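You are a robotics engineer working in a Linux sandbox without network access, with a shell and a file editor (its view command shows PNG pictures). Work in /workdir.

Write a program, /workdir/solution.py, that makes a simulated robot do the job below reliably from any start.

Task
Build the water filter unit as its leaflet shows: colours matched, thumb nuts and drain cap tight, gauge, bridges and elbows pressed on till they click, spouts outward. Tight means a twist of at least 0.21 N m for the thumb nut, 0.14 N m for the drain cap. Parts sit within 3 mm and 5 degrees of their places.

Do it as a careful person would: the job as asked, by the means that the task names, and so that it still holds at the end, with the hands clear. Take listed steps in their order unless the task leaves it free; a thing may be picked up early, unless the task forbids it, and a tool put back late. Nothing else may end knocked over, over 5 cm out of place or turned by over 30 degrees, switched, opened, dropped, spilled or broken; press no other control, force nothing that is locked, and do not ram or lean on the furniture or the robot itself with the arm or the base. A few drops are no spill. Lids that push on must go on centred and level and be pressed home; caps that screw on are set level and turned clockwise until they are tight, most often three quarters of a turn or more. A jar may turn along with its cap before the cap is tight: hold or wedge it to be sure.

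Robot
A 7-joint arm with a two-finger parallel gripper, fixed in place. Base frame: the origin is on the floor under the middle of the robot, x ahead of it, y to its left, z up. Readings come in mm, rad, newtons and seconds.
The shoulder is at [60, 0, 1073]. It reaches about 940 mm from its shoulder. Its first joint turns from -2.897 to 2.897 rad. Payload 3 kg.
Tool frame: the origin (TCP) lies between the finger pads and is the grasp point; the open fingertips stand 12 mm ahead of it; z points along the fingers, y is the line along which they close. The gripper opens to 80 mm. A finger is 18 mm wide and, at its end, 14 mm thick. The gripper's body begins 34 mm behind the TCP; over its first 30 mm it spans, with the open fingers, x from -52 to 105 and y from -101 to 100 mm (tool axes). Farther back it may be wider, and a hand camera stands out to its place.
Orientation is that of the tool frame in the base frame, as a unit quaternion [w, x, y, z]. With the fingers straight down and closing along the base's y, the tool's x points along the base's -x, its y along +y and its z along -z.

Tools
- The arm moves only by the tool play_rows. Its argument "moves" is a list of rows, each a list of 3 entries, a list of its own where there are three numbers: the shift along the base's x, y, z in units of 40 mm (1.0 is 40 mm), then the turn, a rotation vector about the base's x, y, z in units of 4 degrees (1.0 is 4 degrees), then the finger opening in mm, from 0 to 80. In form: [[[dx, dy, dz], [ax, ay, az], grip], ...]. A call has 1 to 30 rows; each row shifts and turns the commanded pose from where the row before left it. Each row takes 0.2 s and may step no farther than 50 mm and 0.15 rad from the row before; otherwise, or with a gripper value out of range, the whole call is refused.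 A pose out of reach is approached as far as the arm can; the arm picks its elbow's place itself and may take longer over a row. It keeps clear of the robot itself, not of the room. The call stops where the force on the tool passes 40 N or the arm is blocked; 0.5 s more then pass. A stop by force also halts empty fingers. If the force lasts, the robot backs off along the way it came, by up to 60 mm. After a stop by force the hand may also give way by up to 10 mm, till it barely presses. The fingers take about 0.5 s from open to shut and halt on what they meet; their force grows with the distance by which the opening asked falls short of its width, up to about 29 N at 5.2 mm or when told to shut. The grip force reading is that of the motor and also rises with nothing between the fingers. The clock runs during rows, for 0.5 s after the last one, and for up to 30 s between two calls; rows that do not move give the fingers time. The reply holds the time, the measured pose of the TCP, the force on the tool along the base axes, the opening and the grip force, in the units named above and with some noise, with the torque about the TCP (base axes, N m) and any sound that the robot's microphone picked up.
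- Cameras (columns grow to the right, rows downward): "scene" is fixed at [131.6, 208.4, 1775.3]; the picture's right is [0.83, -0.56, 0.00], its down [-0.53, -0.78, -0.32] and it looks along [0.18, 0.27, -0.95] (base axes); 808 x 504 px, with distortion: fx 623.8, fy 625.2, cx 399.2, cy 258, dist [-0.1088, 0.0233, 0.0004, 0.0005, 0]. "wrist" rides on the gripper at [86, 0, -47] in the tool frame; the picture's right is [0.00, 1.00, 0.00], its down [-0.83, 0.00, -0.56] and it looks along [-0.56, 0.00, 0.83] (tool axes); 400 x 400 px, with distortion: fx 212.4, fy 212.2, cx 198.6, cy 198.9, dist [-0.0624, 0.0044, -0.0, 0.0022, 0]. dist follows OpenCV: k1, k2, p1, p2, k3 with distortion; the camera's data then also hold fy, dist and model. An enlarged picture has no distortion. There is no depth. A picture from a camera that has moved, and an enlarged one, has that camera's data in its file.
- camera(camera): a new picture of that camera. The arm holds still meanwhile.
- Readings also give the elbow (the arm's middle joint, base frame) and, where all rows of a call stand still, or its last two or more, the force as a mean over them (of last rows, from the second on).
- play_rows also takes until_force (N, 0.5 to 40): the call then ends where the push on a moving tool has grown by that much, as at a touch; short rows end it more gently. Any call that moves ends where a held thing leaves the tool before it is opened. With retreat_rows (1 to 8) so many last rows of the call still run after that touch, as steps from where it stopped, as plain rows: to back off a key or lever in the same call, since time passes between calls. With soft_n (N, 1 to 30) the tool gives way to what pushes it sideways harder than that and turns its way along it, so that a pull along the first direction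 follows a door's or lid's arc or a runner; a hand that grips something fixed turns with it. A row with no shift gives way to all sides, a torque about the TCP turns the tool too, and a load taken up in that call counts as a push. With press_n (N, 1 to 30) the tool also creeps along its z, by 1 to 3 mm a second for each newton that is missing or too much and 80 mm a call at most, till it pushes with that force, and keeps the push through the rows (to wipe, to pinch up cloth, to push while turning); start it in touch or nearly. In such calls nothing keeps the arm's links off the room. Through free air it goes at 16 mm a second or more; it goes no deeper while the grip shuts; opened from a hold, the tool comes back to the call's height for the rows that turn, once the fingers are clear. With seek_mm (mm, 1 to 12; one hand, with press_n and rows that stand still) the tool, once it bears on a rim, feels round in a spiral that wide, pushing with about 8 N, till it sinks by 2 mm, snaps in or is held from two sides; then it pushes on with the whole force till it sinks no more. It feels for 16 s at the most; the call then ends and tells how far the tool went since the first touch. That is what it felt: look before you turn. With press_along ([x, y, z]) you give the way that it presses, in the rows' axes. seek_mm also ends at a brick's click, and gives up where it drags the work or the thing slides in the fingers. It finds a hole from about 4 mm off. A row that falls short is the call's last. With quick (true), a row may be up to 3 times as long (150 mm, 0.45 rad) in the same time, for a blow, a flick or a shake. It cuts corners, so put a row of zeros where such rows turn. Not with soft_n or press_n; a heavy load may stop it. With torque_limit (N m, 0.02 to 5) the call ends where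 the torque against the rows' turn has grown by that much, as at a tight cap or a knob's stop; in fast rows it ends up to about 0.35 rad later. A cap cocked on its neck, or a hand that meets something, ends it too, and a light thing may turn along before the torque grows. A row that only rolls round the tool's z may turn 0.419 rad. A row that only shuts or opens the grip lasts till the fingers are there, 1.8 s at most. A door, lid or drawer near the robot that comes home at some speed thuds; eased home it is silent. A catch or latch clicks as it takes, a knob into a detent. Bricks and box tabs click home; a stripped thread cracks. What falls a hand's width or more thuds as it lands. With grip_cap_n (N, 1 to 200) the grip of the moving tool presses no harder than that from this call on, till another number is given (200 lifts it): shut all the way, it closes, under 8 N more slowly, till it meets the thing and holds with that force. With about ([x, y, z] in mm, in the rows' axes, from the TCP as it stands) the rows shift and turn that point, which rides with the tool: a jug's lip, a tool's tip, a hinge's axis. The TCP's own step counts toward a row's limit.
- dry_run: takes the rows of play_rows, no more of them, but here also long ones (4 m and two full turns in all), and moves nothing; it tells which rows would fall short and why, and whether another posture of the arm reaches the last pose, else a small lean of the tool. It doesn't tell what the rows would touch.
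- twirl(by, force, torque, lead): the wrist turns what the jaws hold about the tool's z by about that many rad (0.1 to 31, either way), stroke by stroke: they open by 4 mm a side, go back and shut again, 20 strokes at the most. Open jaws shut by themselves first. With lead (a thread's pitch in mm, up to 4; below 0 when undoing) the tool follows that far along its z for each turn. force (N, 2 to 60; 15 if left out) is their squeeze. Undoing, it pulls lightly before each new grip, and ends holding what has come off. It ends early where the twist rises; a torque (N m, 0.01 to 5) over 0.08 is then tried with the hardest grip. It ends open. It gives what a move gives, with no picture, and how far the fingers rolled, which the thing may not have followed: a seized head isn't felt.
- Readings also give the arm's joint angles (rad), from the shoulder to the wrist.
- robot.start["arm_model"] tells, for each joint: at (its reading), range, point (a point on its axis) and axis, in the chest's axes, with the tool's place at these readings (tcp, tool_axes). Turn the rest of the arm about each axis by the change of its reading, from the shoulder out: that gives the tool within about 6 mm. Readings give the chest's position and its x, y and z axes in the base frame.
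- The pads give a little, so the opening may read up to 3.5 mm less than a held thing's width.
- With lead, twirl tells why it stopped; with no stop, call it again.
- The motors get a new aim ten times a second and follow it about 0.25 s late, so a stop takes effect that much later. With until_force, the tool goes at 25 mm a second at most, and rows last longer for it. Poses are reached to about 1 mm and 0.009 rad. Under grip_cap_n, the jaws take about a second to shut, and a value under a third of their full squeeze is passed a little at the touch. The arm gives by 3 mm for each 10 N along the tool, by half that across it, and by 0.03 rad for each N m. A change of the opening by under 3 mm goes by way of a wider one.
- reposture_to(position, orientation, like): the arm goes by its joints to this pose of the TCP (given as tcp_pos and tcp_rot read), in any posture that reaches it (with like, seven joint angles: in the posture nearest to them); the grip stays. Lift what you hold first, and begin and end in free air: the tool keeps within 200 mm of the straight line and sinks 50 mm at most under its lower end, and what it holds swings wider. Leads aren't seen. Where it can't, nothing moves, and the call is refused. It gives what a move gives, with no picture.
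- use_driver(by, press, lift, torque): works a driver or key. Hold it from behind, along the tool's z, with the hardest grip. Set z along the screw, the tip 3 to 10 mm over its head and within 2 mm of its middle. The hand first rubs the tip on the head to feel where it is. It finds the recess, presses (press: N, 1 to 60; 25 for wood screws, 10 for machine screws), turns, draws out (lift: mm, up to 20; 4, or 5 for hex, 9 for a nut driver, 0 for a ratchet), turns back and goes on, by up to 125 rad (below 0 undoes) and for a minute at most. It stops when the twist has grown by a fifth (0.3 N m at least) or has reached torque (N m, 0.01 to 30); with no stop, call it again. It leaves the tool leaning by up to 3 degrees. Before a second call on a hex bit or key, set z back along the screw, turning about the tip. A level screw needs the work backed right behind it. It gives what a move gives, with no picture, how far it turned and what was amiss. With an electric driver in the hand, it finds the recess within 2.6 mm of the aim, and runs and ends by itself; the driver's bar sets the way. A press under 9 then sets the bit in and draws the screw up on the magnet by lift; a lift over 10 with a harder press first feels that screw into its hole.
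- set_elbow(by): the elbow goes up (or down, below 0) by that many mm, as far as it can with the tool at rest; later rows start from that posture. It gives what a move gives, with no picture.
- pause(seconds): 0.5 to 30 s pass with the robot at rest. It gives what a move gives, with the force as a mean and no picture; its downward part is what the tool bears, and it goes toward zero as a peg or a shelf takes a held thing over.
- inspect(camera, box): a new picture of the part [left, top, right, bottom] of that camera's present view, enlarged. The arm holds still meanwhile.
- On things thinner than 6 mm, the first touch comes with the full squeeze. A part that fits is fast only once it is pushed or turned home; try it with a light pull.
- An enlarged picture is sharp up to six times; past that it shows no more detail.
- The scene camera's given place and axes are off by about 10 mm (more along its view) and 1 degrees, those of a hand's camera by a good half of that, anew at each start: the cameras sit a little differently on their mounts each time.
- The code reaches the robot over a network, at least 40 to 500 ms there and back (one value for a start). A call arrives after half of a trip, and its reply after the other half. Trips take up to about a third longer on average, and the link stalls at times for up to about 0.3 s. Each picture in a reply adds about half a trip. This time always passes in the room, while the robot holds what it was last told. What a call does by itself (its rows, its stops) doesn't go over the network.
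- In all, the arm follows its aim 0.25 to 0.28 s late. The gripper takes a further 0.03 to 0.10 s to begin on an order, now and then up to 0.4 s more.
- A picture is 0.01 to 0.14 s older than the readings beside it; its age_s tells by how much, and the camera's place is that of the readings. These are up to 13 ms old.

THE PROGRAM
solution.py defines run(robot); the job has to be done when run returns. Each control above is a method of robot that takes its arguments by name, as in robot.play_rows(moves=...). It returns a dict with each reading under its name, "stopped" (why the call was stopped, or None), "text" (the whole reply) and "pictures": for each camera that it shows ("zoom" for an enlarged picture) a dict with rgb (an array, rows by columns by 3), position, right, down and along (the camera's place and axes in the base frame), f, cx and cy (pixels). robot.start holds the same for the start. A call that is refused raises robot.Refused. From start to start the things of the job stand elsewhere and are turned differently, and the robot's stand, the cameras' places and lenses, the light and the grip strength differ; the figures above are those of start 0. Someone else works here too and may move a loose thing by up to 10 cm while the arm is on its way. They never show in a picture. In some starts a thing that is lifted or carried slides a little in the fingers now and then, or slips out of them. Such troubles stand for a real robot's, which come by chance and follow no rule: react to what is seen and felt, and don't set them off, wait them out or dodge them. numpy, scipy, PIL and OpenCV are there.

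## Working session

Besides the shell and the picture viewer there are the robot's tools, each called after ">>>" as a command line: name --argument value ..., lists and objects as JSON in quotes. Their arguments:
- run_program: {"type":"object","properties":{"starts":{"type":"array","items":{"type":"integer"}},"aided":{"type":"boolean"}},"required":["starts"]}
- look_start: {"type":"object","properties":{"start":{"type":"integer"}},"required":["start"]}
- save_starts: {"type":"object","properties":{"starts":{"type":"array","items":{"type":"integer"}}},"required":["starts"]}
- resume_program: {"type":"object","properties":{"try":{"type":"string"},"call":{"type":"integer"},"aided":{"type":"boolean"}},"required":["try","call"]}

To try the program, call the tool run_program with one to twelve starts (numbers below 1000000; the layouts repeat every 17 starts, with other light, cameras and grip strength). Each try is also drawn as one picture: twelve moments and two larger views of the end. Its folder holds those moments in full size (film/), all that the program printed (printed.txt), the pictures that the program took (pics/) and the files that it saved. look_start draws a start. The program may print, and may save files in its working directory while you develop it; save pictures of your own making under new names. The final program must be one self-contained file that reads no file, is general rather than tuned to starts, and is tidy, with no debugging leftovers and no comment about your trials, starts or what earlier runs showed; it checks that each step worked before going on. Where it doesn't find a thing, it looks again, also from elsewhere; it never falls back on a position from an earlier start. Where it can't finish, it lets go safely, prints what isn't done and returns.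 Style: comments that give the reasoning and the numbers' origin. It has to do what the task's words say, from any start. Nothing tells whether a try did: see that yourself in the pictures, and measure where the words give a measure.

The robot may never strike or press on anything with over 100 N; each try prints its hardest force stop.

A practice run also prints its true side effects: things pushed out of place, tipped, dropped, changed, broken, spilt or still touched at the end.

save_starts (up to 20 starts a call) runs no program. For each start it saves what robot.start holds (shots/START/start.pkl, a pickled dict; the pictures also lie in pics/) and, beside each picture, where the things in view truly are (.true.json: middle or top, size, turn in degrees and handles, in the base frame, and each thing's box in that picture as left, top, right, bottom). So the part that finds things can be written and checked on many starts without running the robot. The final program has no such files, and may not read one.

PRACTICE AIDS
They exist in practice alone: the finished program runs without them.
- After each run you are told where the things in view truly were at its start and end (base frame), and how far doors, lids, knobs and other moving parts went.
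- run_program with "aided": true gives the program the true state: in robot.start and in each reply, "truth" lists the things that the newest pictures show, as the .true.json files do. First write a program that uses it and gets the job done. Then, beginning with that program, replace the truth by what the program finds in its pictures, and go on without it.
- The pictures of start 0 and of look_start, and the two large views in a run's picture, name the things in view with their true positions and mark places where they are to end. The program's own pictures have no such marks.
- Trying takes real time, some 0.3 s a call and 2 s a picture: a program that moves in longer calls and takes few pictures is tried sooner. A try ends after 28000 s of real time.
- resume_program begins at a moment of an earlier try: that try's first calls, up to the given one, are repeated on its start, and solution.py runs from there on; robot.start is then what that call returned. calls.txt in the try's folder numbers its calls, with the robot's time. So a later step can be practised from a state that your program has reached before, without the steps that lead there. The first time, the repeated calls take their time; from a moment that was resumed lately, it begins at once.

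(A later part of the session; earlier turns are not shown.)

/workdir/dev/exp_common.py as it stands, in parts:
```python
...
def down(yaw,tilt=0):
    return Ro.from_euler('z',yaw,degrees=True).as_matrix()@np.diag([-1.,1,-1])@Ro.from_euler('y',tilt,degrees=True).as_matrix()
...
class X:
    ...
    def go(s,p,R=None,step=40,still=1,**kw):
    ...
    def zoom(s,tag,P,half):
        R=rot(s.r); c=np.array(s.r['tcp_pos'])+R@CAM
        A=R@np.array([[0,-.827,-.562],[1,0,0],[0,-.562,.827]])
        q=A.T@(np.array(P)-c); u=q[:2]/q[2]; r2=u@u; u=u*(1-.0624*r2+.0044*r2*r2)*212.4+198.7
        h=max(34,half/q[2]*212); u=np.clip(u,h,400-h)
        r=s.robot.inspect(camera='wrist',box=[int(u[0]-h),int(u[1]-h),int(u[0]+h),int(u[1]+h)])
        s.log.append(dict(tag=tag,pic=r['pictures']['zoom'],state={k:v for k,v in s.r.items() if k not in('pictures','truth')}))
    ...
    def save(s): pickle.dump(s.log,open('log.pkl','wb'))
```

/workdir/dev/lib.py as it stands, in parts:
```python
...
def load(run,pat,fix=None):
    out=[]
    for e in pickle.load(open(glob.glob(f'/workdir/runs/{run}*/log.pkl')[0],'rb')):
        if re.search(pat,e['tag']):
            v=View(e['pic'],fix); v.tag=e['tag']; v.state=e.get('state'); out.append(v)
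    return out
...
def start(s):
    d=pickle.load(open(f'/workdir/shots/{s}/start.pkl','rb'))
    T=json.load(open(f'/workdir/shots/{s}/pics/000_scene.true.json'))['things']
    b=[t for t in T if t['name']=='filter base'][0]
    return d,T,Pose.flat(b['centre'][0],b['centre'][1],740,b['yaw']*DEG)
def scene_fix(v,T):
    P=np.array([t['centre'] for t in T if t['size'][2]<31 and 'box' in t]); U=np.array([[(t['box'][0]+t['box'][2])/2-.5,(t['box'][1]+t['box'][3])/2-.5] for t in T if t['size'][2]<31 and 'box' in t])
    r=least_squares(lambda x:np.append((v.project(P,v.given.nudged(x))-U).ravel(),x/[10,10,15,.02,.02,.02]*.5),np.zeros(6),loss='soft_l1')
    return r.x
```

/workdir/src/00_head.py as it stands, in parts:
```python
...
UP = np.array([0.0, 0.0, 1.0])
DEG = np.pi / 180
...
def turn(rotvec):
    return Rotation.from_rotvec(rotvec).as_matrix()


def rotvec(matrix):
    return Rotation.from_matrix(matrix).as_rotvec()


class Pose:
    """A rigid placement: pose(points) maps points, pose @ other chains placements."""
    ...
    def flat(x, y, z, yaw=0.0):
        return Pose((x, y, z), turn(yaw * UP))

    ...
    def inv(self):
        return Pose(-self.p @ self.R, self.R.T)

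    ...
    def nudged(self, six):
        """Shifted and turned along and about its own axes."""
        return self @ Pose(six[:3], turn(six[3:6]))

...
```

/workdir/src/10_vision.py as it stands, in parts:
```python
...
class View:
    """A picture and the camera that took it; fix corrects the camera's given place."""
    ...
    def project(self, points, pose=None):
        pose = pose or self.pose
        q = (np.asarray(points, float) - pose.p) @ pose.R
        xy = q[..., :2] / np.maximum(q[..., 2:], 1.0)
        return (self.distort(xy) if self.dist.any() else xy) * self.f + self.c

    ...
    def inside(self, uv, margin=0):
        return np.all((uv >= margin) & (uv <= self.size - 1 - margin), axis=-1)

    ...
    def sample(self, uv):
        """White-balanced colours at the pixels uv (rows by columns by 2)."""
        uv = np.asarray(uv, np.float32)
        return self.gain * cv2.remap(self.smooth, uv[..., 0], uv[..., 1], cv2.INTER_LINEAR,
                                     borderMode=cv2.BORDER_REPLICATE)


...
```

View /workdir/dev/t.png

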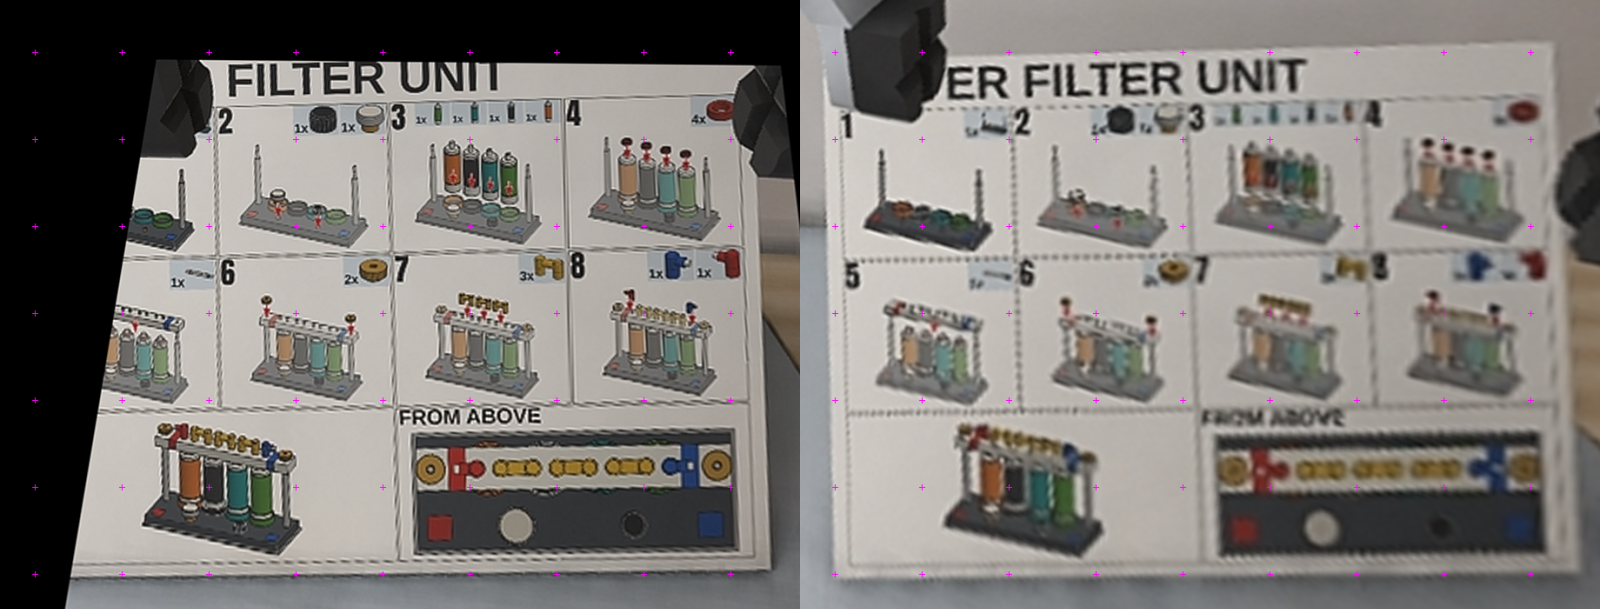

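```bash
cd /workdir/dev; cat > tri2.py <<'EOF'
from lib import *
from scipy.optimize import minimize
fix,p,yaw=pickle.load(open('fix1.pkl','rb'))
B=Pose.flat(p[0],p[1],740,yaw).nudged([0,-2,0,0,0,0])
V={v.tag:v for v in load('006','^[LZ]',fix)}
def sheet(x): return B@Pose.flat(x[0],x[1],0,x[2]*DEG)@Pose(R=turn([x[3]*DEG,0,0]))
X,Y=np.meshgrid(np.arange(100,400,2.),np.arange(240,5,-2.)); G=np.dstack([X,Y,0*X])
def cost(x):
    I=[V[k].sample(V[k].project(sheet(x)(G))).mean(2) for k in('L0','L1','L2','Z1')]
    I=[cv2.GaussianBlur(i,(0,0),1) for i in I]
    return -np.corrcoef([i.ravel() for i in I]).mean()
r=minimize(cost,[-228,176,8,62],method='Nelder-Mead',options=dict(initial_simplex=np.array([-228,176,8,62])+np.vstack([np.zeros(4),np.diag([1,3,1,2])])))
print(r.x,r.fun); x=r.x; x[0]=-228
X,Y=np.meshgrid(np.arange(-20,440,.5),np.arange(320,-20,-.5)); v=V['L0']
im=np.clip(v.sample(v.project(sheet(x)(np.dstack([X,Y,0*X]))))[...,::-1],0,255).astype(np.uint8).copy()
v=V['Z0']; uv=v.project(sheet(x)(np.dstack([X,Y,0*X]))); m=v.inside(uv,2); im[m]=v.sample(uv)[...,::-1][m]
for a in range(0,440,20):
    for b in range(0,320,20): cv2.drawMarker(im,((a+20)*2,(320-b)*2),(255,0,255) if a%100 or b%100 else (0,255,0),0,5)
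ims=[im]
# plane sweep
def sweep(keys,xr,yr):
    X,Y=np.meshgrid(np.arange(*xr,1.),np.arange(*yr,-1.)); S=[]
    zs=np.arange(-10,160,2.)
    for z in zs:
        I=[]
        for k in keys:
            g=V[k].sample(V[k].project(B(np.dstack([X,Y,0*X+z])))).mean(2); g=g-cv2.blur(g,(17,17)); I.append(g/np.sqrt(cv2.blur(g*g,(17,17))+3))
        S.append(np.mean([cv2.blur(a*b,(17,17)) for a,b in itertools.combinations(I,2)],0))
    S=np.array(S); H=zs[S.argmax(0)]; ok=S.max(0)>.62
    im=cv2.applyColorMap(np.clip(H*255/150,0,255).astype(np.uint8),cv2.COLORMAP_JET); im[~ok]=0
    print(keys,np.percentile(H[ok],[10,50,75,90,97]))
    return cv2.resize(im,None,fx=1.5,fy=1.5,interpolation=0)
d,T,_=start(0); s=View(d['pictures']['scene']); s.pose=s.given.nudged(scene_fix(s,T)); V['S']=s
ims+=[sweep(['L5','L6','S'],(300,480),(120,-240))]
X,Y=np.meshgrid(np.arange(-520,-320,.6),np.arange(280,-30,-.6))
ims2=[]
for k,z in (('S',22),('L4',22),('L3',22)):
    im=np.clip(V[k].sample(V[k].project(B(np.dstack([X,Y,0*X+z]))))[...,::-1]*1.4,0,255).astype(np.uint8).copy()
    for a in range(-520,-320,20):
        for b in range(-20,280,20): cv2.drawMarker(im,(int((a+520)/.6),int((280-b)/.6)),(255,0,255) if a%100 or b%100 else (0,255,0),0,5)
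    ims2.append(im); print(V[k].sample(V[k].project(B(np.array([[[-425,8,22],[-400,60,22]]])))))
W=np.zeros((1200,1250,3),np.uint8); W[:680,:920]=ims[0]; W[:540,930:1200]=ims[1]; W[680:680+517,:1002]=np.hstack(ims2); cv2.imwrite('t.png',W)
EOF
python3 tri2.py
```

```text
[-211.29  177.3     7.39   59.95] -0.9940956522980071
['L5', 'L6', 'S'] [-2. 22. 32. 40. 46.]
[[[53.16 59.28 55.8 ]
  [40.4  31.79 19.9 ]]]
[[[ 67.8   77.6   73.3 ]
  [111.74  81.79  48.74]]]
[[[70.57 79.96 76.81]
  [58.72 49.02 33.98]]]
```

View /workdir/dev/t.png

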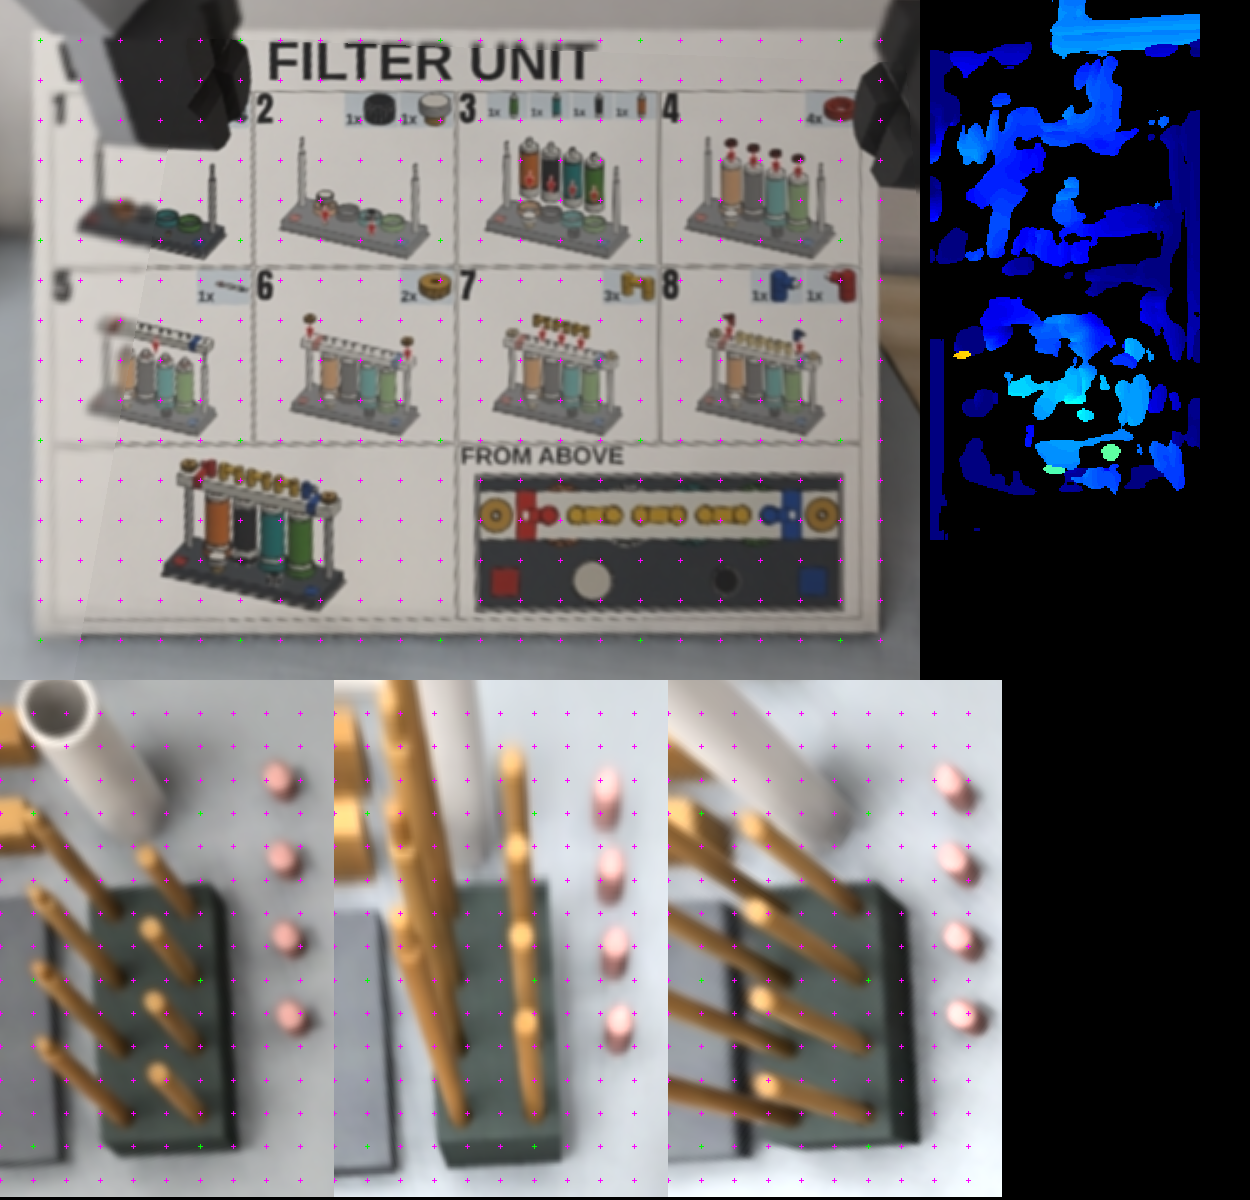

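```bash
cd /workdir
cat dev/exp_common.py - > solution.py <<'EOF'
def run(robot):
    x=X(robot)
    a=np.radians(-48.03)
    B=lambda u,v,z: np.array([412.4+u*np.cos(a)-v*np.sin(a),434.2+u*np.sin(a)+v*np.cos(a),z])
    x.go(B(0,-50,1050),down(42))
    for i in range(4):
        x.go(B(150,-100,1000),still=0); x.go(B(-50,-50,1080),still=0)
    def step(p,grip=80,n=1,**k):
        d=p-x.r['tcp_pos']; x.r=robot.play_rows(moves=[[list(d/40/n),[0,0,0],grip]]*n,**k); print('  step',p-x.r['tcp_pos'],x.r['time_s'],x.r['stopped'],x.r['force'],x.r['joint angles'][2])
    for u in (-300,-250):
      step(B(u,-180,950),n=10)
      for z in (900,880,870,865,862,860,860,860,860): step(B(u,-180,z),n=2)
      step(B(u,-180,1000),n=4)
    print('elbow')
    x.r=robot.set_elbow(by=-30); print(x.r['joint angles'],x.r['elbow'])
    for z in (950,900,950): step(B(-250,-180,z),n=3); print(x.r['joint angles'])
    q=list(x.r['joint angles']); q[0]+=.6; q[2]=-.6
    x.r=robot.reposture_to(position=x.r['tcp_pos'],orientation=x.r['tcp_rot'],like=q); print('rep',x.r['joint angles'],x.r['time_s'])
    for z in (900,850,800,780): step(B(-250,-180,z),n=3,grip=0); print(x.r['joint angles'])
    step(B(-250,-180,745),n=8,grip=0,until_force=3); print(x.r['text'])
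    x.r=robot.pause(seconds=1); print(x.r['text'])
    x.r=robot.play_rows(moves=[[[0,0,0],[0,0,0],0]]*5,press_n=15); print(x.r['text'])
    x.r=robot.play_rows(moves=[[[0,0,.25],[0,0,0],0]]); print(x.r['tcp_pos'])
    x.zoom('shut',x.r['tcp_pos'],40)
    x.save()
EOF
```

```text
(no output)
```

>>> run_program --starts '[0]' --aided true

```text
start 0: the program ran to its end; ended at 65 s after 45 calls; force stops 0; side effects: none; picture: runs/007_start0/film.png
truly, at the start (base frame, mm): filter base middle [412.0, 435.0, 841.0], turned -48.0 degrees; sediment cartridge middle [754.0, 416.0, 814.0], turned 11.0 degrees; carbon cartridge middle [222.0, 319.0, 814.0], turned 159.0 degrees; membrane cartridge middle [605.0, 299.0, 814.0], turned -23.0 degrees; mineral cartridge middle [146.0, 598.0, 814.0], turned 109.0 degrees; seal ring middle [351.0, 679.0, 744.0], turned -45.0 degrees; seal ring middle [272.0, 599.0, 744.0], turned 171.0 degrees; seal ring middle [392.0, 654.0, 744.0], turned 47.0 degrees; seal ring middle [54.0, 622.0, 744.0], turned -137.0 degrees; filter head middle [302.0, 382.0, 757.0], turned -46.0 degrees; pressure gauge middle [440.0, 163.0, 754.0], turned 30.0 degrees; drain cap middle [429.0, 90.0, 749.0], turned -68.0 degrees; thumb nut middle [565.0, 447.0, 748.0], turned 112.0 degrees; thumb nut middle [513.0, 199.0, 748.0], turned -30.0 degrees; bridge pipe middle [91.0, 452.0, 755.0], turned -54.0 degrees; bridge pipe middle [532.0, 514.0, 755.0], turned 162.0 degrees
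truly, at the end (base frame, mm): filter base middle [412.0, 435.0, 841.0], turned -48.0 degrees; sediment cartridge middle [754.0, 416.0, 814.0], turned 11.0 degrees; membrane cartridge middle [605.0, 299.0, 814.0], turned -23.0 degrees; mineral cartridge middle [146.0, 598.0, 814.0], turned 109.0 degrees; seal ring middle [351.0, 679.0, 744.0], turned -45.0 degrees; seal ring middle [272.0, 599.0, 744.0], turned 171.0 degrees; seal ring middle [392.0, 654.0, 744.0], turned 47.0 degrees; seal ring middle [54.0, 622.0, 744.0], turned -137.0 degrees; filter head middle [302.0, 382.0, 757.0], turned -46.0 degrees; pressure gauge middle [440.0, 163.0, 754.0], turned 30.0 degrees; drain cap middle [429.0, 90.0, 749.0], turned -68.0 degrees; thumb nut middle [565.0, 447.0, 748.0], turned 112.0 degrees; thumb nut middle [513.0, 199.0, 748.0], turned -30.0 degrees; bridge pipe middle [91.0, 452.0, 755.0], turned -54.0 degrees; bridge pipe middle [532.0, 514.0, 755.0], turned 162.0 degrees; bridge pipe middle [470.0, 587.0, 755.0], turned -49.0 degrees
 89.2, 1360.8]
  step [0.99 0.2  0.3 ] 48.8 None [-0.5, 0.2, 0.2] 1.663
[-0.209, -0.428, 1.663, 2.335, 0.583, 0.852, 0.323]
  step [-0.21  0.7  -1.  ] 50.0 None [0.5, 0.7, 0.4] 1.887
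[-0.4, -0.473, 1.887, 2.349, 0.684, 0.757, 0.258]
  step [-1.71  0.8   0.  ] 51.2 None [0.0, 0.0, -0.3] 1.662
[-0.211, -0.415, 1.662, 2.339, 0.571, 0.845, 0.326]
rep [0.859, 0.047, 0.606, 2.367, -0.038, 0.733, 0.761] 53.9
  step [-0.91  1.2  -2.  ] 55.1 None [0.2, 0.6, -0.1] 0.583
[0.873, 0.161, 0.583, 2.393, -0.152, 0.616, 0.843]
  step [0.19 1.5  2.7 ] 56.3 None [0.4, -0.7, 0.3] 0.508
[0.927, 0.305, 0.508, 2.391, -0.309, 0.499, 0.956]
  step [ 0.19 -1.3  -0.8 ] 57.5 None [0.4, 0.5, -0.8] 0.414
[1.0, 0.435, 0.414, 2.356, -0.429, 0.415, 1.044]
  step [-0.41 -0.7  -0.6 ] 58.9 None [-0.7, -0.4, -0.1] 0.37
[1.033, 0.485, 0.37, 2.342, -0.473, 0.377, 1.075]
  step [ 0.29  0.   -7.3 ] 61.2 stopped in row 8: the force on the tool changed by as much as was asked; the commanded pose now lies on the row's line, as far along as the tool got [-0.1, -0.4, 0.3] 0.309
time_s: 61.2
tcp_pos: [111.1, 499.7, 752.3]
tcp_rot: [0.001, -0.358, 0.934, 0.001]
force: [-0.1, -0.4, 0.3]
torque: [-0.04, -0.02, -0.01]
width: 0.1
grasp_force: 20.5
joint angles: [1.082, 0.559, 0.309, 2.318, -0.524, 0.326, 1.115]
elbow: [149.4, 217.4, 1301.0]
joints allow a turn about the tool's z of: [2.094, -5.236]
chest position: [0.1, 0.0, 1073.2]
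chest axes: [[1.0, 0.0, 0.0], [0.0, 1.0, 0.0], [0.0, 0.0, 1.0]]
stopped in row 8: the force on the tool changed by as much as was asked; the commanded pose now lies on the row's line, as far along as the tool got
time_s: 62.8
tcp_pos: [111.2, 499.9, 752.4]
tcp_rot: [0.0, -0.358, 0.934, 0.002]
force: [-0.7, -0.6, 0.5]
mean force: [-0.34, -0.18, 0.43]
torque: [-0.03, -0.01, 0.01]
width: 0.1
grasp_force: 19.7
joint angles: [1.082, 0.559, 0.309, 2.318, -0.524, 0.326, 1.115]
elbow: [149.4, 217.4, 1301.0]
chest position: [0.1, 0.0, 1073.2]
chest axes: [[1.0, 0.0, 0.0], [0.0, 1.0, 0.0], [0.0, 0.0, 1.0]]
time_s: 64.4
tcp_pos: [111.1, 499.9, 752.3]
tcp_rot: [0.001, -0.358, 0.934, 0.001]
force: [-0.2, -4.3, 12.8]
mean force: [-0.41, -4.67, 14.25]
torque: [-0.17, 0.05, -0.01]
width: 0.1
grasp_force: 20.0
joint angles: [1.082, 0.56, 0.309, 2.314, -0.522, 0.328, 1.114]
elbow: [146.3, 218.3, 1299.9]
joints allow a turn about the tool's z of: [2.094, -5.236]
chest position: [-0.0, -0.3, 1073.2]
chest axes: [[1.0, 0.0, 0.0001], [0.0, 1.0, 0.0003], [-0.0001, -0.0003, 1.0]]
[111.0, 499.3, 756.0]
```

```bash
cd /workdir; head -42 runs/007_start0/printed.txt
```

```text
go [ 375.23  400.76 1050.  ] err [ 0.67 -0.16 -0.8 ] [ 0.11  0.04 -0.16] None
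go [ 438.36  255.8  1000.  ] err [-1.06 -0.5  -1.5 ] [ 0.32  0.12 -0.06] None
go [ 341.79  437.94 1080.  ] err [1.01 1.96 0.2 ] [ 0.    0.   -0.06] None
go [ 438.36  255.8  1000.  ] err [ 0.94 -2.6   2.5 ] [ 0.17  0.19 -0.06] None
go [ 341.79  437.94 1080.  ] err [0.81 0.46 2.1 ] [ 0.11  0.04 -0.06] None
go [ 438.36  255.8  1000.  ] err [-1.46 -0.3  -2.1 ] [ 0.17  0.19 -0.06] None
go [ 341.79  437.94 1080.  ] err [ 3.01  2.66 -3.6 ] [ 0.11  0.04 -0.06] None
go [ 438.36  255.8  1000.  ] err [-0.66 -1.6  -1.7 ] [ 0.11  0.04 -0.06] None
go [ 341.79  437.94 1080.  ] err [-0.79  2.56 -2.7 ] [ 0.11  0.04 -0.06] None
  step [-1.15  2.88 -3.7 ] 21.6 None [0.3, 0.0, -0.5] 0.332
  step [ 0.45 -1.62 -1.  ] 22.7 None [-0.6, -0.4, 0.9] 0.323
  step [0.55 1.58 1.  ] 23.8 None [0.5, 0.0, -0.3] 0.312
  step [-0.85 -0.42  0.3 ] 24.7 None [0.6, -0.2, 0.5] 0.305
  step [1.05 0.38 0.2 ] 25.7 None [-0.7, 0.1, 0.5] 0.302
  step [-0.25  0.38 -0.6 ] 26.7 None [-0.4, -0.1, 0.2] 0.3
  step [-1.15 -0.72  0.4 ] 27.7 None [-0.3, 0.1, -0.6] 0.298
  step [1.35 0.38 0.4 ] 28.7 None [0.6, 0.3, -0.6] 0.3
  step [0.05 0.18 0.5 ] 29.7 None [0.0, 0.5, 0.1] 0.298
  step [-0.15 -0.12 -0.7 ] 30.8 None [-0.4, -0.4, 1.0] 0.3
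  step [-2.65  0.38  1.3 ] 32.2 None [0.1, 0.4, -0.4] 0.365
  step [1.49 0.   0.5 ] 34.8 None [0.3, 0.0, -0.3] 0.34
  step [ 0.69 -3.2   0.9 ] 35.8 None [1.0, -0.2, 0.6] 0.333
  step [-1.21 -0.1  -2.2 ] 36.8 None [0.0, -0.6, -0.2] 0.325
  step [1.09 0.6  0.7 ] 37.8 None [0.4, -0.2, 0.6] 0.318
  step [ 0.49 -0.3   0.1 ] 38.8 None [-0.6, 0.8, -0.4] 0.314
  step [-0.21  1.3  -0.6 ] 39.8 None [0.1, -0.1, -0.4] 0.312
  step [0.59 0.9  0.  ] 40.8 None [-0.1, -0.3, -0.2] 0.311
  step [ 0.09  0.   -1.3 ] 41.8 None [0.4, 0.0, 1.5] 0.312
  step [-0.01  0.    0.2 ] 42.8 None [0.5, 0.4, -0.1] 0.311
  step [-1.31 -0.3   1.4 ] 43.7 None [0.3, 0.6, 0.2] 0.309
  step [-0.01 -0.8  -0.4 ] 45.2 None [-0.3, -0.3, -0.9] 0.368
elbow
[-0.049, -0.447, 1.457, 2.288, 0.546, 0.981, 0.339] [-63.9, 89.2, 1360.8]
  step [0.99 0.2  0.3 ] 48.8 None [-0.5, 0.2, 0.2] 1.663
[-0.209, -0.428, 1.663, 2.335, 0.583, 0.852, 0.323]
  step [-0.21  0.7  -1.  ] 50.0 None [0.5, 0.7, 0.4] 1.887
[-0.4, -0.473, 1.887, 2.349, 0.684, 0.757, 0.258]
  step [-1.71  0.8   0.  ] 51.2 None [0.0, 0.0, -0.3] 1.662
[-0.211, -0.415, 1.662, 2.339, 0.571, 0.845, 0.326]
rep [0.859, 0.047, 0.606, 2.367, -0.038, 0.733, 0.761] 53.9
  step [-0.91  1.2  -2.  ] 55.1 None [0.2, 0.6, -0.1] 0.583
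[0.873, 0.161, 0.583, 2.393, -0.152, 0.616, 0.843]
```

```bash
cd /workdir; cat dev/exp_common.py - > solution.py <<'EOF'
def run(robot):
    x=X(robot)
    x.go([375,400,1050],down(42))
    def series(name,shifts,n=1,still=0,**k):
        out=[]
        for d in shifts:
            p=np.array(x.r['tcp_pos']); d=np.array(d,float)
            x.r=robot.play_rows(moves=[[list(d/40/n),[0,0,0],80]]*n+[[[0,0,0],[0,0,0],80]]*still,**k)
            out.append(x.r['tcp_pos']-p-d)
        out=np.array(out); print(name,'sd step',out.std(0),'cum:',' '.join('%.1f,%.1f,%.1f'%tuple(c) for c in np.cumsum(out,0)))
    series('zero',[[0,0,0]]*5)
    series('0.2x',[[.2,0,0]]*10)
    series('0.5x',[[.5,0,0]]*10)
    series('1z',[[0,0,-1]]*10)
    series('3z',[[0,0,-3],[0,0,3]]*5)
    series('10z',[[0,0,-10],[0,0,10]]*5)
    series('10z n5',[[0,0,-10],[0,0,10]]*5,n=5)
    series('10z uf',[[0,0,-10],[0,0,10]]*5,until_force=5)
    series('40z',[[0,0,-40],[0,0,40]]*5)
    series('40z still',[[0,0,-40],[0,0,40]]*5,still=3)
    series('press',[[0,0,0]]*6,press_n=3)
    x.go([375,400,1050],down(42))
    for d in (1,2,0.5,5):
        p=np.array(x.r['tcp_pos'])+[d,0,0]; t=x.r['time_s']
        x.r=robot.reposture_to(position=list(p),orientation=x.r['tcp_rot'],like=x.r['joint angles']); print('rep',x.r['tcp_pos']-p,x.r['time_s']-t)
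EOF
```

```text
(no output)
```

>>> run_program --starts '[0]' --aided true

```text
start 0: the program ran to its end; ended at 104 s after 107 calls; force stops 0; side effects: none; picture: runs/008_start0/film.png
truly, at the start (base frame, mm): filter base middle [412.0, 435.0, 841.0], turned -48.0 degrees; sediment cartridge middle [754.0, 416.0, 814.0], turned 11.0 degrees; carbon cartridge middle [222.0, 319.0, 814.0], turned 159.0 degrees; membrane cartridge middle [605.0, 299.0, 814.0], turned -23.0 degrees; mineral cartridge middle [146.0, 598.0, 814.0], turned 109.0 degrees; seal ring middle [351.0, 679.0, 744.0], turned -45.0 degrees; seal ring middle [272.0, 599.0, 744.0], turned 171.0 degrees; seal ring middle [392.0, 654.0, 744.0], turned 47.0 degrees; seal ring middle [54.0, 622.0, 744.0], turned -137.0 degrees; filter head middle [302.0, 382.0, 757.0], turned -46.0 degrees; pressure gauge middle [440.0, 163.0, 754.0], turned 30.0 degrees; drain cap middle [429.0, 90.0, 749.0], turned -68.0 degrees; thumb nut middle [565.0, 447.0, 748.0], turned 112.0 degrees; thumb nut middle [513.0, 199.0, 748.0], turned -30.0 degrees; bridge pipe middle [91.0, 452.0, 755.0], turned -54.0 degrees; bridge pipe middle [532.0, 514.0, 755.0], turned 162.0 degrees
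truly, at the end (base frame, mm): filter base middle [412.0, 435.0, 841.0], turned -48.0 degrees; sediment cartridge middle [754.0, 416.0, 814.0], turned 11.0 degrees; carbon cartridge middle [222.0, 319.0, 814.0], turned 159.0 degrees; membrane cartridge middle [605.0, 299.0, 814.0], turned -23.0 degrees; mineral cartridge middle [146.0, 598.0, 814.0], turned 109.0 degrees; seal ring middle [351.0, 679.0, 744.0], turned -45.0 degrees; seal ring middle [272.0, 599.0, 744.0], turned 171.0 degrees; seal ring middle [392.0, 654.0, 744.0], turned 47.0 degrees; seal ring middle [54.0, 622.0, 744.0], turned -137.0 degrees; filter head middle [302.0, 382.0, 757.0], turned -46.0 degrees; pressure gauge middle [440.0, 163.0, 754.0], turned 30.0 degrees; thumb nut middle [565.0, 447.0, 748.0], turned 112.0 degrees; thumb nut middle [513.0, 199.0, 748.0], turned -30.0 degrees; bridge pipe middle [91.0, 452.0, 755.0], turned -54.0 degrees; bridge pipe middle [532.0, 514.0, 755.0], turned 162.0 degrees; bridge pipe middle [470.0, 587.0, 755.0], turned -49.0 degrees
go [ 375.  400. 1050.] err [ 0.3  0.3 -0.7] [-0.19  0.17  0.09] None
zero sd step [0.08 0.04 0.  ] cum: 0.2,-0.1,0.0 0.2,-0.1,0.0 0.2,-0.1,0.0 0.2,-0.1,0.0 0.2,-0.1,0.0
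0.2x sd step [0.4  0.22 0.25] cum: -0.2,0.0,0.0 -0.4,0.0,0.0 -0.6,0.0,0.0 -0.8,0.0,0.0 -1.0,0.0,0.0 -0.4,-0.7,0.3 -0.6,-0.7,0.2 -0.7,-0.7,1.0 -0.8,-0.7,1.0 0.2,-0.5,1.2
0.5x sd step [0.45 0.61 0.81] cum: -0.5,0.1,0.0 -0.1,-0.4,-1.1 0.1,-1.1,0.0 0.2,0.0,-0.9 0.5,-0.7,-1.0 -0.1,-0.7,-1.1 -0.3,-0.3,-0.6 -0.8,-0.2,-0.2 0.1,0.7,-1.4 0.3,0.2,-0.2
1z sd step [0.4  0.55 0.16] cum: -0.6,-1.0,0.0 -1.0,-0.3,-0.2 -0.5,-0.6,-0.1 -0.6,-0.9,-0.1 -0.6,-0.8,-0.4 -0.1,0.0,-0.2 -0.4,0.1,-0.5 -0.2,0.1,-0.6 -0.9,-0.7,-0.8 -0.8,-0.5,-1.0
3z sd step [0.75 0.74 0.43] cum: -0.3,0.4,0.7 -0.9,-0.7,0.7 0.5,0.3,-0.1 0.3,0.2,0.2 0.3,0.4,0.0 1.1,-0.6,0.1 0.4,-1.2,0.0 0.9,-0.4,0.5 0.2,0.3,0.6 1.4,-0.5,1.3
10z sd step [0.82 0.49 0.65] cum: 0.1,0.0,0.3 1.2,0.1,-0.9 -0.3,0.1,-0.1 -0.3,0.0,-0.4 -0.4,0.3,-0.7 -0.3,0.2,-0.7 -0.5,1.6,0.2 -2.0,1.1,-0.6 -1.9,1.3,-0.1 -0.9,1.9,-0.6
10z n5 sd step [0.57 0.55 0.85] cum: 0.1,0.3,-0.8 -0.7,-0.8,0.9 -0.4,-0.8,0.9 -0.7,-0.8,-0.2 -0.8,-1.4,1.0 -0.3,-0.4,0.4 -0.2,-0.9,0.4 -0.6,-1.4,0.8 0.2,-1.4,0.8 -1.0,-1.2,0.1
10z uf sd step [0.64 0.71 0.7 ] cum: -0.3,0.6,1.1 0.6,-0.2,-0.2 0.5,0.0,-0.1 0.3,0.1,0.9 -0.1,-0.6,1.1 0.0,-0.5,1.2 -0.9,-1.6,0.7 -1.2,-0.2,1.3 -1.5,0.0,0.7 -0.1,-0.6,0.9
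40z sd step [1.5  1.32 1.44] cum: 1.8,0.6,-0.7 3.1,0.3,-1.0 1.0,0.7,-0.2 3.6,1.6,-2.7 3.8,-0.7,-0.6 2.1,0.1,-2.3 1.1,-0.7,-0.2 0.2,-0.4,0.4 -1.1,-0.9,-0.3 -0.7,2.2,-1.2
40z still sd step [0.71 1.03 0.96] cum: 0.3,-0.8,0.9 0.3,-2.6,1.3 0.8,-2.2,1.2 1.1,-1.8,1.1 2.0,-0.9,2.2 1.6,-1.3,0.7 2.0,-1.2,0.2 3.3,0.0,-0.9 4.3,1.6,-1.6 3.0,0.4,0.1
press sd step [0.25 0.22 0.07] cum: 0.5,0.2,-1.2 0.3,0.0,-2.5 0.5,0.3,-3.7 0.4,0.3,-5.1 0.4,0.0,-6.4 0.2,0.2,-7.6
go [ 375.  400. 1050.] err [  9.1   1.8 -17.5] [-0.04  0.11  0.09] None
rep [-0.1 -0.5  0.1] 0.8000000000000114
rep [-0.1  0.1 -0.3] 0.7999999999999972
rep [-0.5  0.   0. ] 0.7999999999999972
rep [ 0.  -0.5 -0.1] 0.7999999999999972
```

```bash
cd /workdir
cat > dev/exp2.py <<'EOF'
import pickle
np.set_printoptions(precision=2,suppress=True,linewidth=160)
B=Pose.flat(412.39,434.23,740,-48.03*DEG)
def hand(yaw): return turn(yaw*DEG*UP)@np.diag([-1.,1,-1])
class X:
    def __init__(s,robot):
        s.robot=robot; s.r=robot.start; s.log=[]; s.grip=80 if s.r['grasp_force']<5 else 0
    @property
    def pose(s):
        w,x,y,z=s.r['tcp_rot']; return Pose(s.r['tcp_pos'],Rotation.from_quat([x,y,z,w]).as_matrix())
    def call(s,name,say=None,**k):
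        s.r=getattr(s.robot,name)(**k); r=s.r
        if say is not None:
            extra=[l for l in r['text'].split('\n') if not l.startswith(('time_s','tcp_','force:','torque:','width','grasp_f','joint','elbow','chest','mean force'))]
            print(say,'t',r['time_s'],B.inv()(r['tcp_pos']),'yaw %.1f'%np.degrees(s.pose.yaw),'F',r.get('mean force',r['force']),'T',r['torque'],'w',r['width'],r['grasp_force'],extra or '')
        return r
    def go(s,p,R=None,step=40,say=None,still=0,**k):
        R=s.pose.R if R is None else R
        d=np.array(p)-s.pose.p; w=rotvec(R@s.pose.R.T)
        n=int(max(np.linalg.norm(d)/step,np.linalg.norm(w)/.12))+1
        return s.call('play_rows',say,moves=[[list(d/n/40),list(np.degrees(w)/n/4),s.grip]]*n+[[[0,0,0],[0,0,0],s.grip]]*still,**k)
    def fine(s,p,R=None):
        R=s.pose.R if R is None else R; q=Rotation.from_matrix(R).as_quat()
        for i in range(4):
            s.call('reposture_to',position=list(p),orientation=[q[3],*q[:3]],like=s.r['joint angles'])
            e=s.pose.p-p
            if np.hypot(*e[:2])<.45: break
        print('  fine',i,e,np.degrees(rotvec(s.pose.R@R.T)))
    def setgrip(s,g,say=None,**k):
        s.grip=g; return s.call('play_rows',say,moves=[[[0,0,0],[0,0,0],g]],**k)
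    def still(s,n,say=None,**k): return s.call('play_rows',say,moves=[[[0,0,0],[0,0,0],s.grip]]*n,**k)
    def roll(s,ang,n,say=None,**k): return s.call('play_rows',say,moves=[[[0,0,0],[0,0,ang/4/n],s.grip]]*n,**k)
    def zoom(s,tag,P,half):
        R=s.pose.R; c=s.pose([86,0,-47.])
        A=R@np.array([[0,-.827,-.562],[1,0,0],[0,-.562,.827]])
        q=A.T@(np.array(P)-c); u=q[:2]/q[2]; r2=u@u; u=u*(1-.0624*r2+.0044*r2*r2)*212.4+198.7
        h=min(199,max(34,half/q[2]*212)); u=np.clip(u,h,400-h)
        r=s.robot.inspect(camera='wrist',box=[int(u[0]-h),int(u[1]-h),int(u[0]+h),int(u[1]+h)])
        s.log.append(dict(tag=tag,pic=r['pictures']['zoom'],state={k:v for k,v in s.r.items() if k not in('pictures','truth')}))
        s.save()
    def save(s): pickle.dump(s.log,open('log.pkl','wb'))
    def pick(s,name,xy,z,yaw,width,top=1000):
        s.grip=min(80,width+16)
        s.go([*s.pose.p[:2],top]); s.go([*xy,top],hand(yaw)); s.go([*xy,740+z+25]); s.go([*xy,740+z+1],step=10); s.fine(np.array([*xy,740+z]),hand(yaw))
        s.zoom(name+'_pre',s.pose.p-[0,0,5],35)
        s.setgrip(0,name+' shut'); s.go(s.pose.p+[0,0,20],step=10); s.go([*xy,top],say='lifted')
    def over(s,name,p,yaw,top=1000):
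        s.go([*p[:2],top],hand(yaw)); s.go(p+[0,0,20]); s.go(p+[0,0,1],step=10); s.fine(p,hand(yaw)); s.zoom(name+'_over',s.pose.p-[0,0,8],35)
EOF
cat > dev/mk.sh <<'EOF'
#!/bin/bash
cd /workdir; cat src/00_head.py dev/exp2.py - > solution.py
EOF
chmod +x dev/mk.sh; dev/mk.sh <<'EOF'
def run(robot):
    x=X(robot)
    x.pick('cap',(430.3,89),15.3,42,27)
    x.over('cap',B([58,-33,36+15.3+2]),42)
    x.go(x.pose.p-[0,0,14],step=2,until_force=4,say='touch')
    x.still(4,'press',press_n=5)
    for i in range(7):
        r=x.roll(-100,10,'turn',press_n=4,torque_limit=.18)
        if r['stopped']: break
        x.setgrip(36); x.roll(100,5); x.setgrip(0,'regrip')
    x.still(3,'hold')
    x.zoom('cap_done',x.pose.p-[0,0,8],35)
    x.setgrip(40,'open'); x.go(x.pose.p+[0,0,40]); x.zoom('cap_left',B([58,-33,35]),25)
    x.pick('gauge',(440.2,162.3),24,42,38)
    x.over('gauge',B([-58,-33,38+24+2]),42)
    x.go(x.pose.p-[0,0,14],step=2,until_force=4,say='touch')
    for f in (5,10,15,20,25): x.still(4,f'press {f}',press_n=f)
    x.zoom('gauge_done',x.pose.p-[0,0,8],35)
    x.go(x.pose.p+[0,0,8],step=2,until_force=28,say='pull')
    x.setgrip(54,'open'); x.go(x.pose.p+[0,0,40]); x.zoom('gauge_left',B([-58,-33,45]),30)
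EOF
```

```text
(no output)
```

>>> run_program --starts '[0]' --aided true

```text
start 0: the program ran to its end; ended at 97 s after 68 calls; force stops 0; side effects: none; picture: runs/009_start0/film.png
truly, at the start (base frame, mm): filter base middle [412.0, 435.0, 841.0], turned -48.0 degrees; sediment cartridge middle [754.0, 416.0, 814.0], turned 11.0 degrees; carbon cartridge middle [222.0, 319.0, 814.0], turned 159.0 degrees; membrane cartridge middle [605.0, 299.0, 814.0], turned -23.0 degrees; mineral cartridge middle [146.0, 598.0, 814.0], turned 109.0 degrees; seal ring middle [351.0, 679.0, 744.0], turned -45.0 degrees; seal ring middle [272.0, 599.0, 744.0], turned 171.0 degrees; seal ring middle [392.0, 654.0, 744.0], turned 47.0 degrees; seal ring middle [54.0, 622.0, 744.0], turned -137.0 degrees; filter head middle [302.0, 382.0, 757.0], turned -46.0 degrees; pressure gauge middle [440.0, 163.0, 754.0], turned 30.0 degrees; drain cap middle [429.0, 90.0, 749.0], turned -68.0 degrees; thumb nut middle [565.0, 447.0, 748.0], turned 112.0 degrees; thumb nut middle [513.0, 199.0, 748.0], turned -30.0 degrees; bridge pipe middle [91.0, 452.0, 755.0], turned -54.0 degrees; bridge pipe middle [532.0, 514.0, 755.0], turned 162.0 degrees
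truly, at the end (base frame, mm): filter base middle [411.0, 435.0, 841.0], turned -48.0 degrees; sediment cartridge middle [754.0, 416.0, 814.0], turned 11.0 degrees; membrane cartridge middle [605.0, 299.0, 814.0], turned -23.0 degrees; mineral cartridge middle [146.0, 598.0, 814.0], turned 109.0 degrees; seal ring middle [351.0, 679.0, 744.0], turned -45.0 degrees; seal ring middle [272.0, 599.0, 744.0], turned 171.0 degrees; seal ring middle [392.0, 654.0, 744.0], turned 47.0 degrees; seal ring middle [54.0, 622.0, 744.0], turned -137.0 degrees; filter head middle [302.0, 382.0, 757.0], turned -46.0 degrees; pressure gauge middle [348.0, 456.0, 780.0], turned 30.0 degrees; drain cap middle [425.0, 370.0, 777.0], turned 86.0 degrees; thumb nut middle [565.0, 447.0, 748.0], turned 112.0 degrees; thumb nut middle [513.0, 199.0, 748.0], turned -30.0 degrees; bridge pipe middle [91.0, 452.0, 755.0], turned -54.0 degrees; bridge pipe middle [532.0, 514.0, 755.0], turned 162.0 degrees; bridge pipe middle [470.0, 587.0, 755.0], turned -49.0 degrees
21.8 F [-1.1, -4.0, 2.3] T [-0.02, -0.04, -0.03] w 26.0 29.0 
regrip t 36.7 [ 57.33 -32.46  43.1 ] yaw -138.2 F [0.28, -0.36, 0.22] T [-0.04, -0.01, 0.03] w 26.2 28.8 
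turn t 39.3 [ 57.93 -33.13  42.8 ] yaw 121.8 F [1.7, -2.5, 2.6] T [0.02, 0.01, -0.04] w 26.2 28.9 
regrip t 43.3 [ 57.14 -32.82  41.9 ] yaw -137.9 F [0.12, 0.03, -0.13] T [0.03, 0.08, -0.01] w 26.1 28.9 
turn t 46.0 [ 57.44 -33.09  41.4 ] yaw 121.8 F [-1.7, 0.3, 5.4] T [-0.05, 0.05, 0.03] w 26.1 28.7 
regrip t 50.5 [ 57.29 -33.09  39.9 ] yaw -138.2 F [1.18, -1.14, 0.03] T [-0.05, -0.01, -0.01] w 26.4 29.1 
turn t 53.1 [ 57.29 -33.09  39.4 ] yaw 121.8 F [0.2, -0.8, 6.4] T [-0.01, 0.01, 0.01] w 26.4 28.8 
regrip t 57.4 [ 56.54 -32.28  38.7 ] yaw -137.9 F [-0.31, 0.02, 3.41] T [0.05, -0.01, 0.01] w 26.6 28.8 
turn t 59.6 [ 57.51 -33.15  38.4 ] yaw 154.9 F [-0.9, 2.7, -0.9] T [0.04, -0.05, 0.01] w 26.6 28.7 ['stopped in row 9: the torque grew by the amount asked; the commanded pose is now the measured one']
hold t 60.8 [ 57.51 -33.15  38.4 ] yaw 154.8 F [0.23, 0.79, 0.51] T [0.02, -0.01, 0.03] w 26.6 29.0 
open t 62.0 [ 57.58 -33.22  38.4 ] yaw 154.8 F [-0.05, 0.01, -0.05] T [0.01, 0.02, -0.02] w 40.2 0.0 
  fine 0 [ 0.1 -0.1  0.2] [ 0.04 -0.11  0.2 ]
gauge shut t 72.8 [ 220.78 -161.17   23.9 ] yaw -137.8 F [0.15, 0.16, 0.07] T [0.04, 0.01, 0.01] w 36.8 29.2 
lifted t 75.8 [ 220.53 -160.55  254.2 ] yaw -137.8 F [0.0, -0.3, -1.2] T [0.02, 0.03, 0.0] w 36.8 28.9 
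  fine 1 [0.23 0.12 0.1 ] [ 0.    0.   -0.27]
touch t 85.3 [-58.99 -32.88  51.1 ] yaw -138.3 F [-1.0, 1.2, 0.8] T [0.03, -0.01, -0.04] w 36.8 28.8 ["stopped in row 8: the force on the tool changed by as much as was asked; the commanded pose now lies on the row's line, as far along as the tool got"]
press 5 t 86.7 [-59.18 -33.24  50.  ] yaw -138.2 F [-3.1, 0.7, 2.52] T [0.01, -0.01, 0.01] w 36.8 28.8 ['heard: snap']
press 10 t 88.2 [-59.18 -33.24  50.  ] yaw -138.2 F [-4.26, -1.3, 9.09] T [-0.08, 0.03, 0.02] w 36.8 28.7 
press 15 t 89.6 [-59.18 -33.24  50.  ] yaw -138.2 F [-4.97, -2.81, 13.87] T [-0.08, 0.04, 0.05] w 36.8 29.0 
press 20 t 91.0 [-59.18 -33.24  50.  ] yaw -138.2 F [-6.84, -4.6, 19.65] T [-0.09, 0.05, 0.02] w 36.8 29.1 
press 25 t 92.4 [-59.19 -33.1   49.8 ] yaw -138.2 F [-7.95, -6.42, 23.88] T [-0.09, 0.01, 0.07] w 36.9 28.7 
pull t 94.1 [-59.19 -33.1   49.8 ] yaw -138.2 F [-5.6, -1.2, 7.9] T [0.09, -0.02, -0.03] w 36.8 29.0 
open t 95.5 [-59.05 -33.09  49.7 ] yaw -138.2 F [-0.39, -0.01, 0.02] T [0.0, 0.03, 0.0] w 53.7 0.0
```

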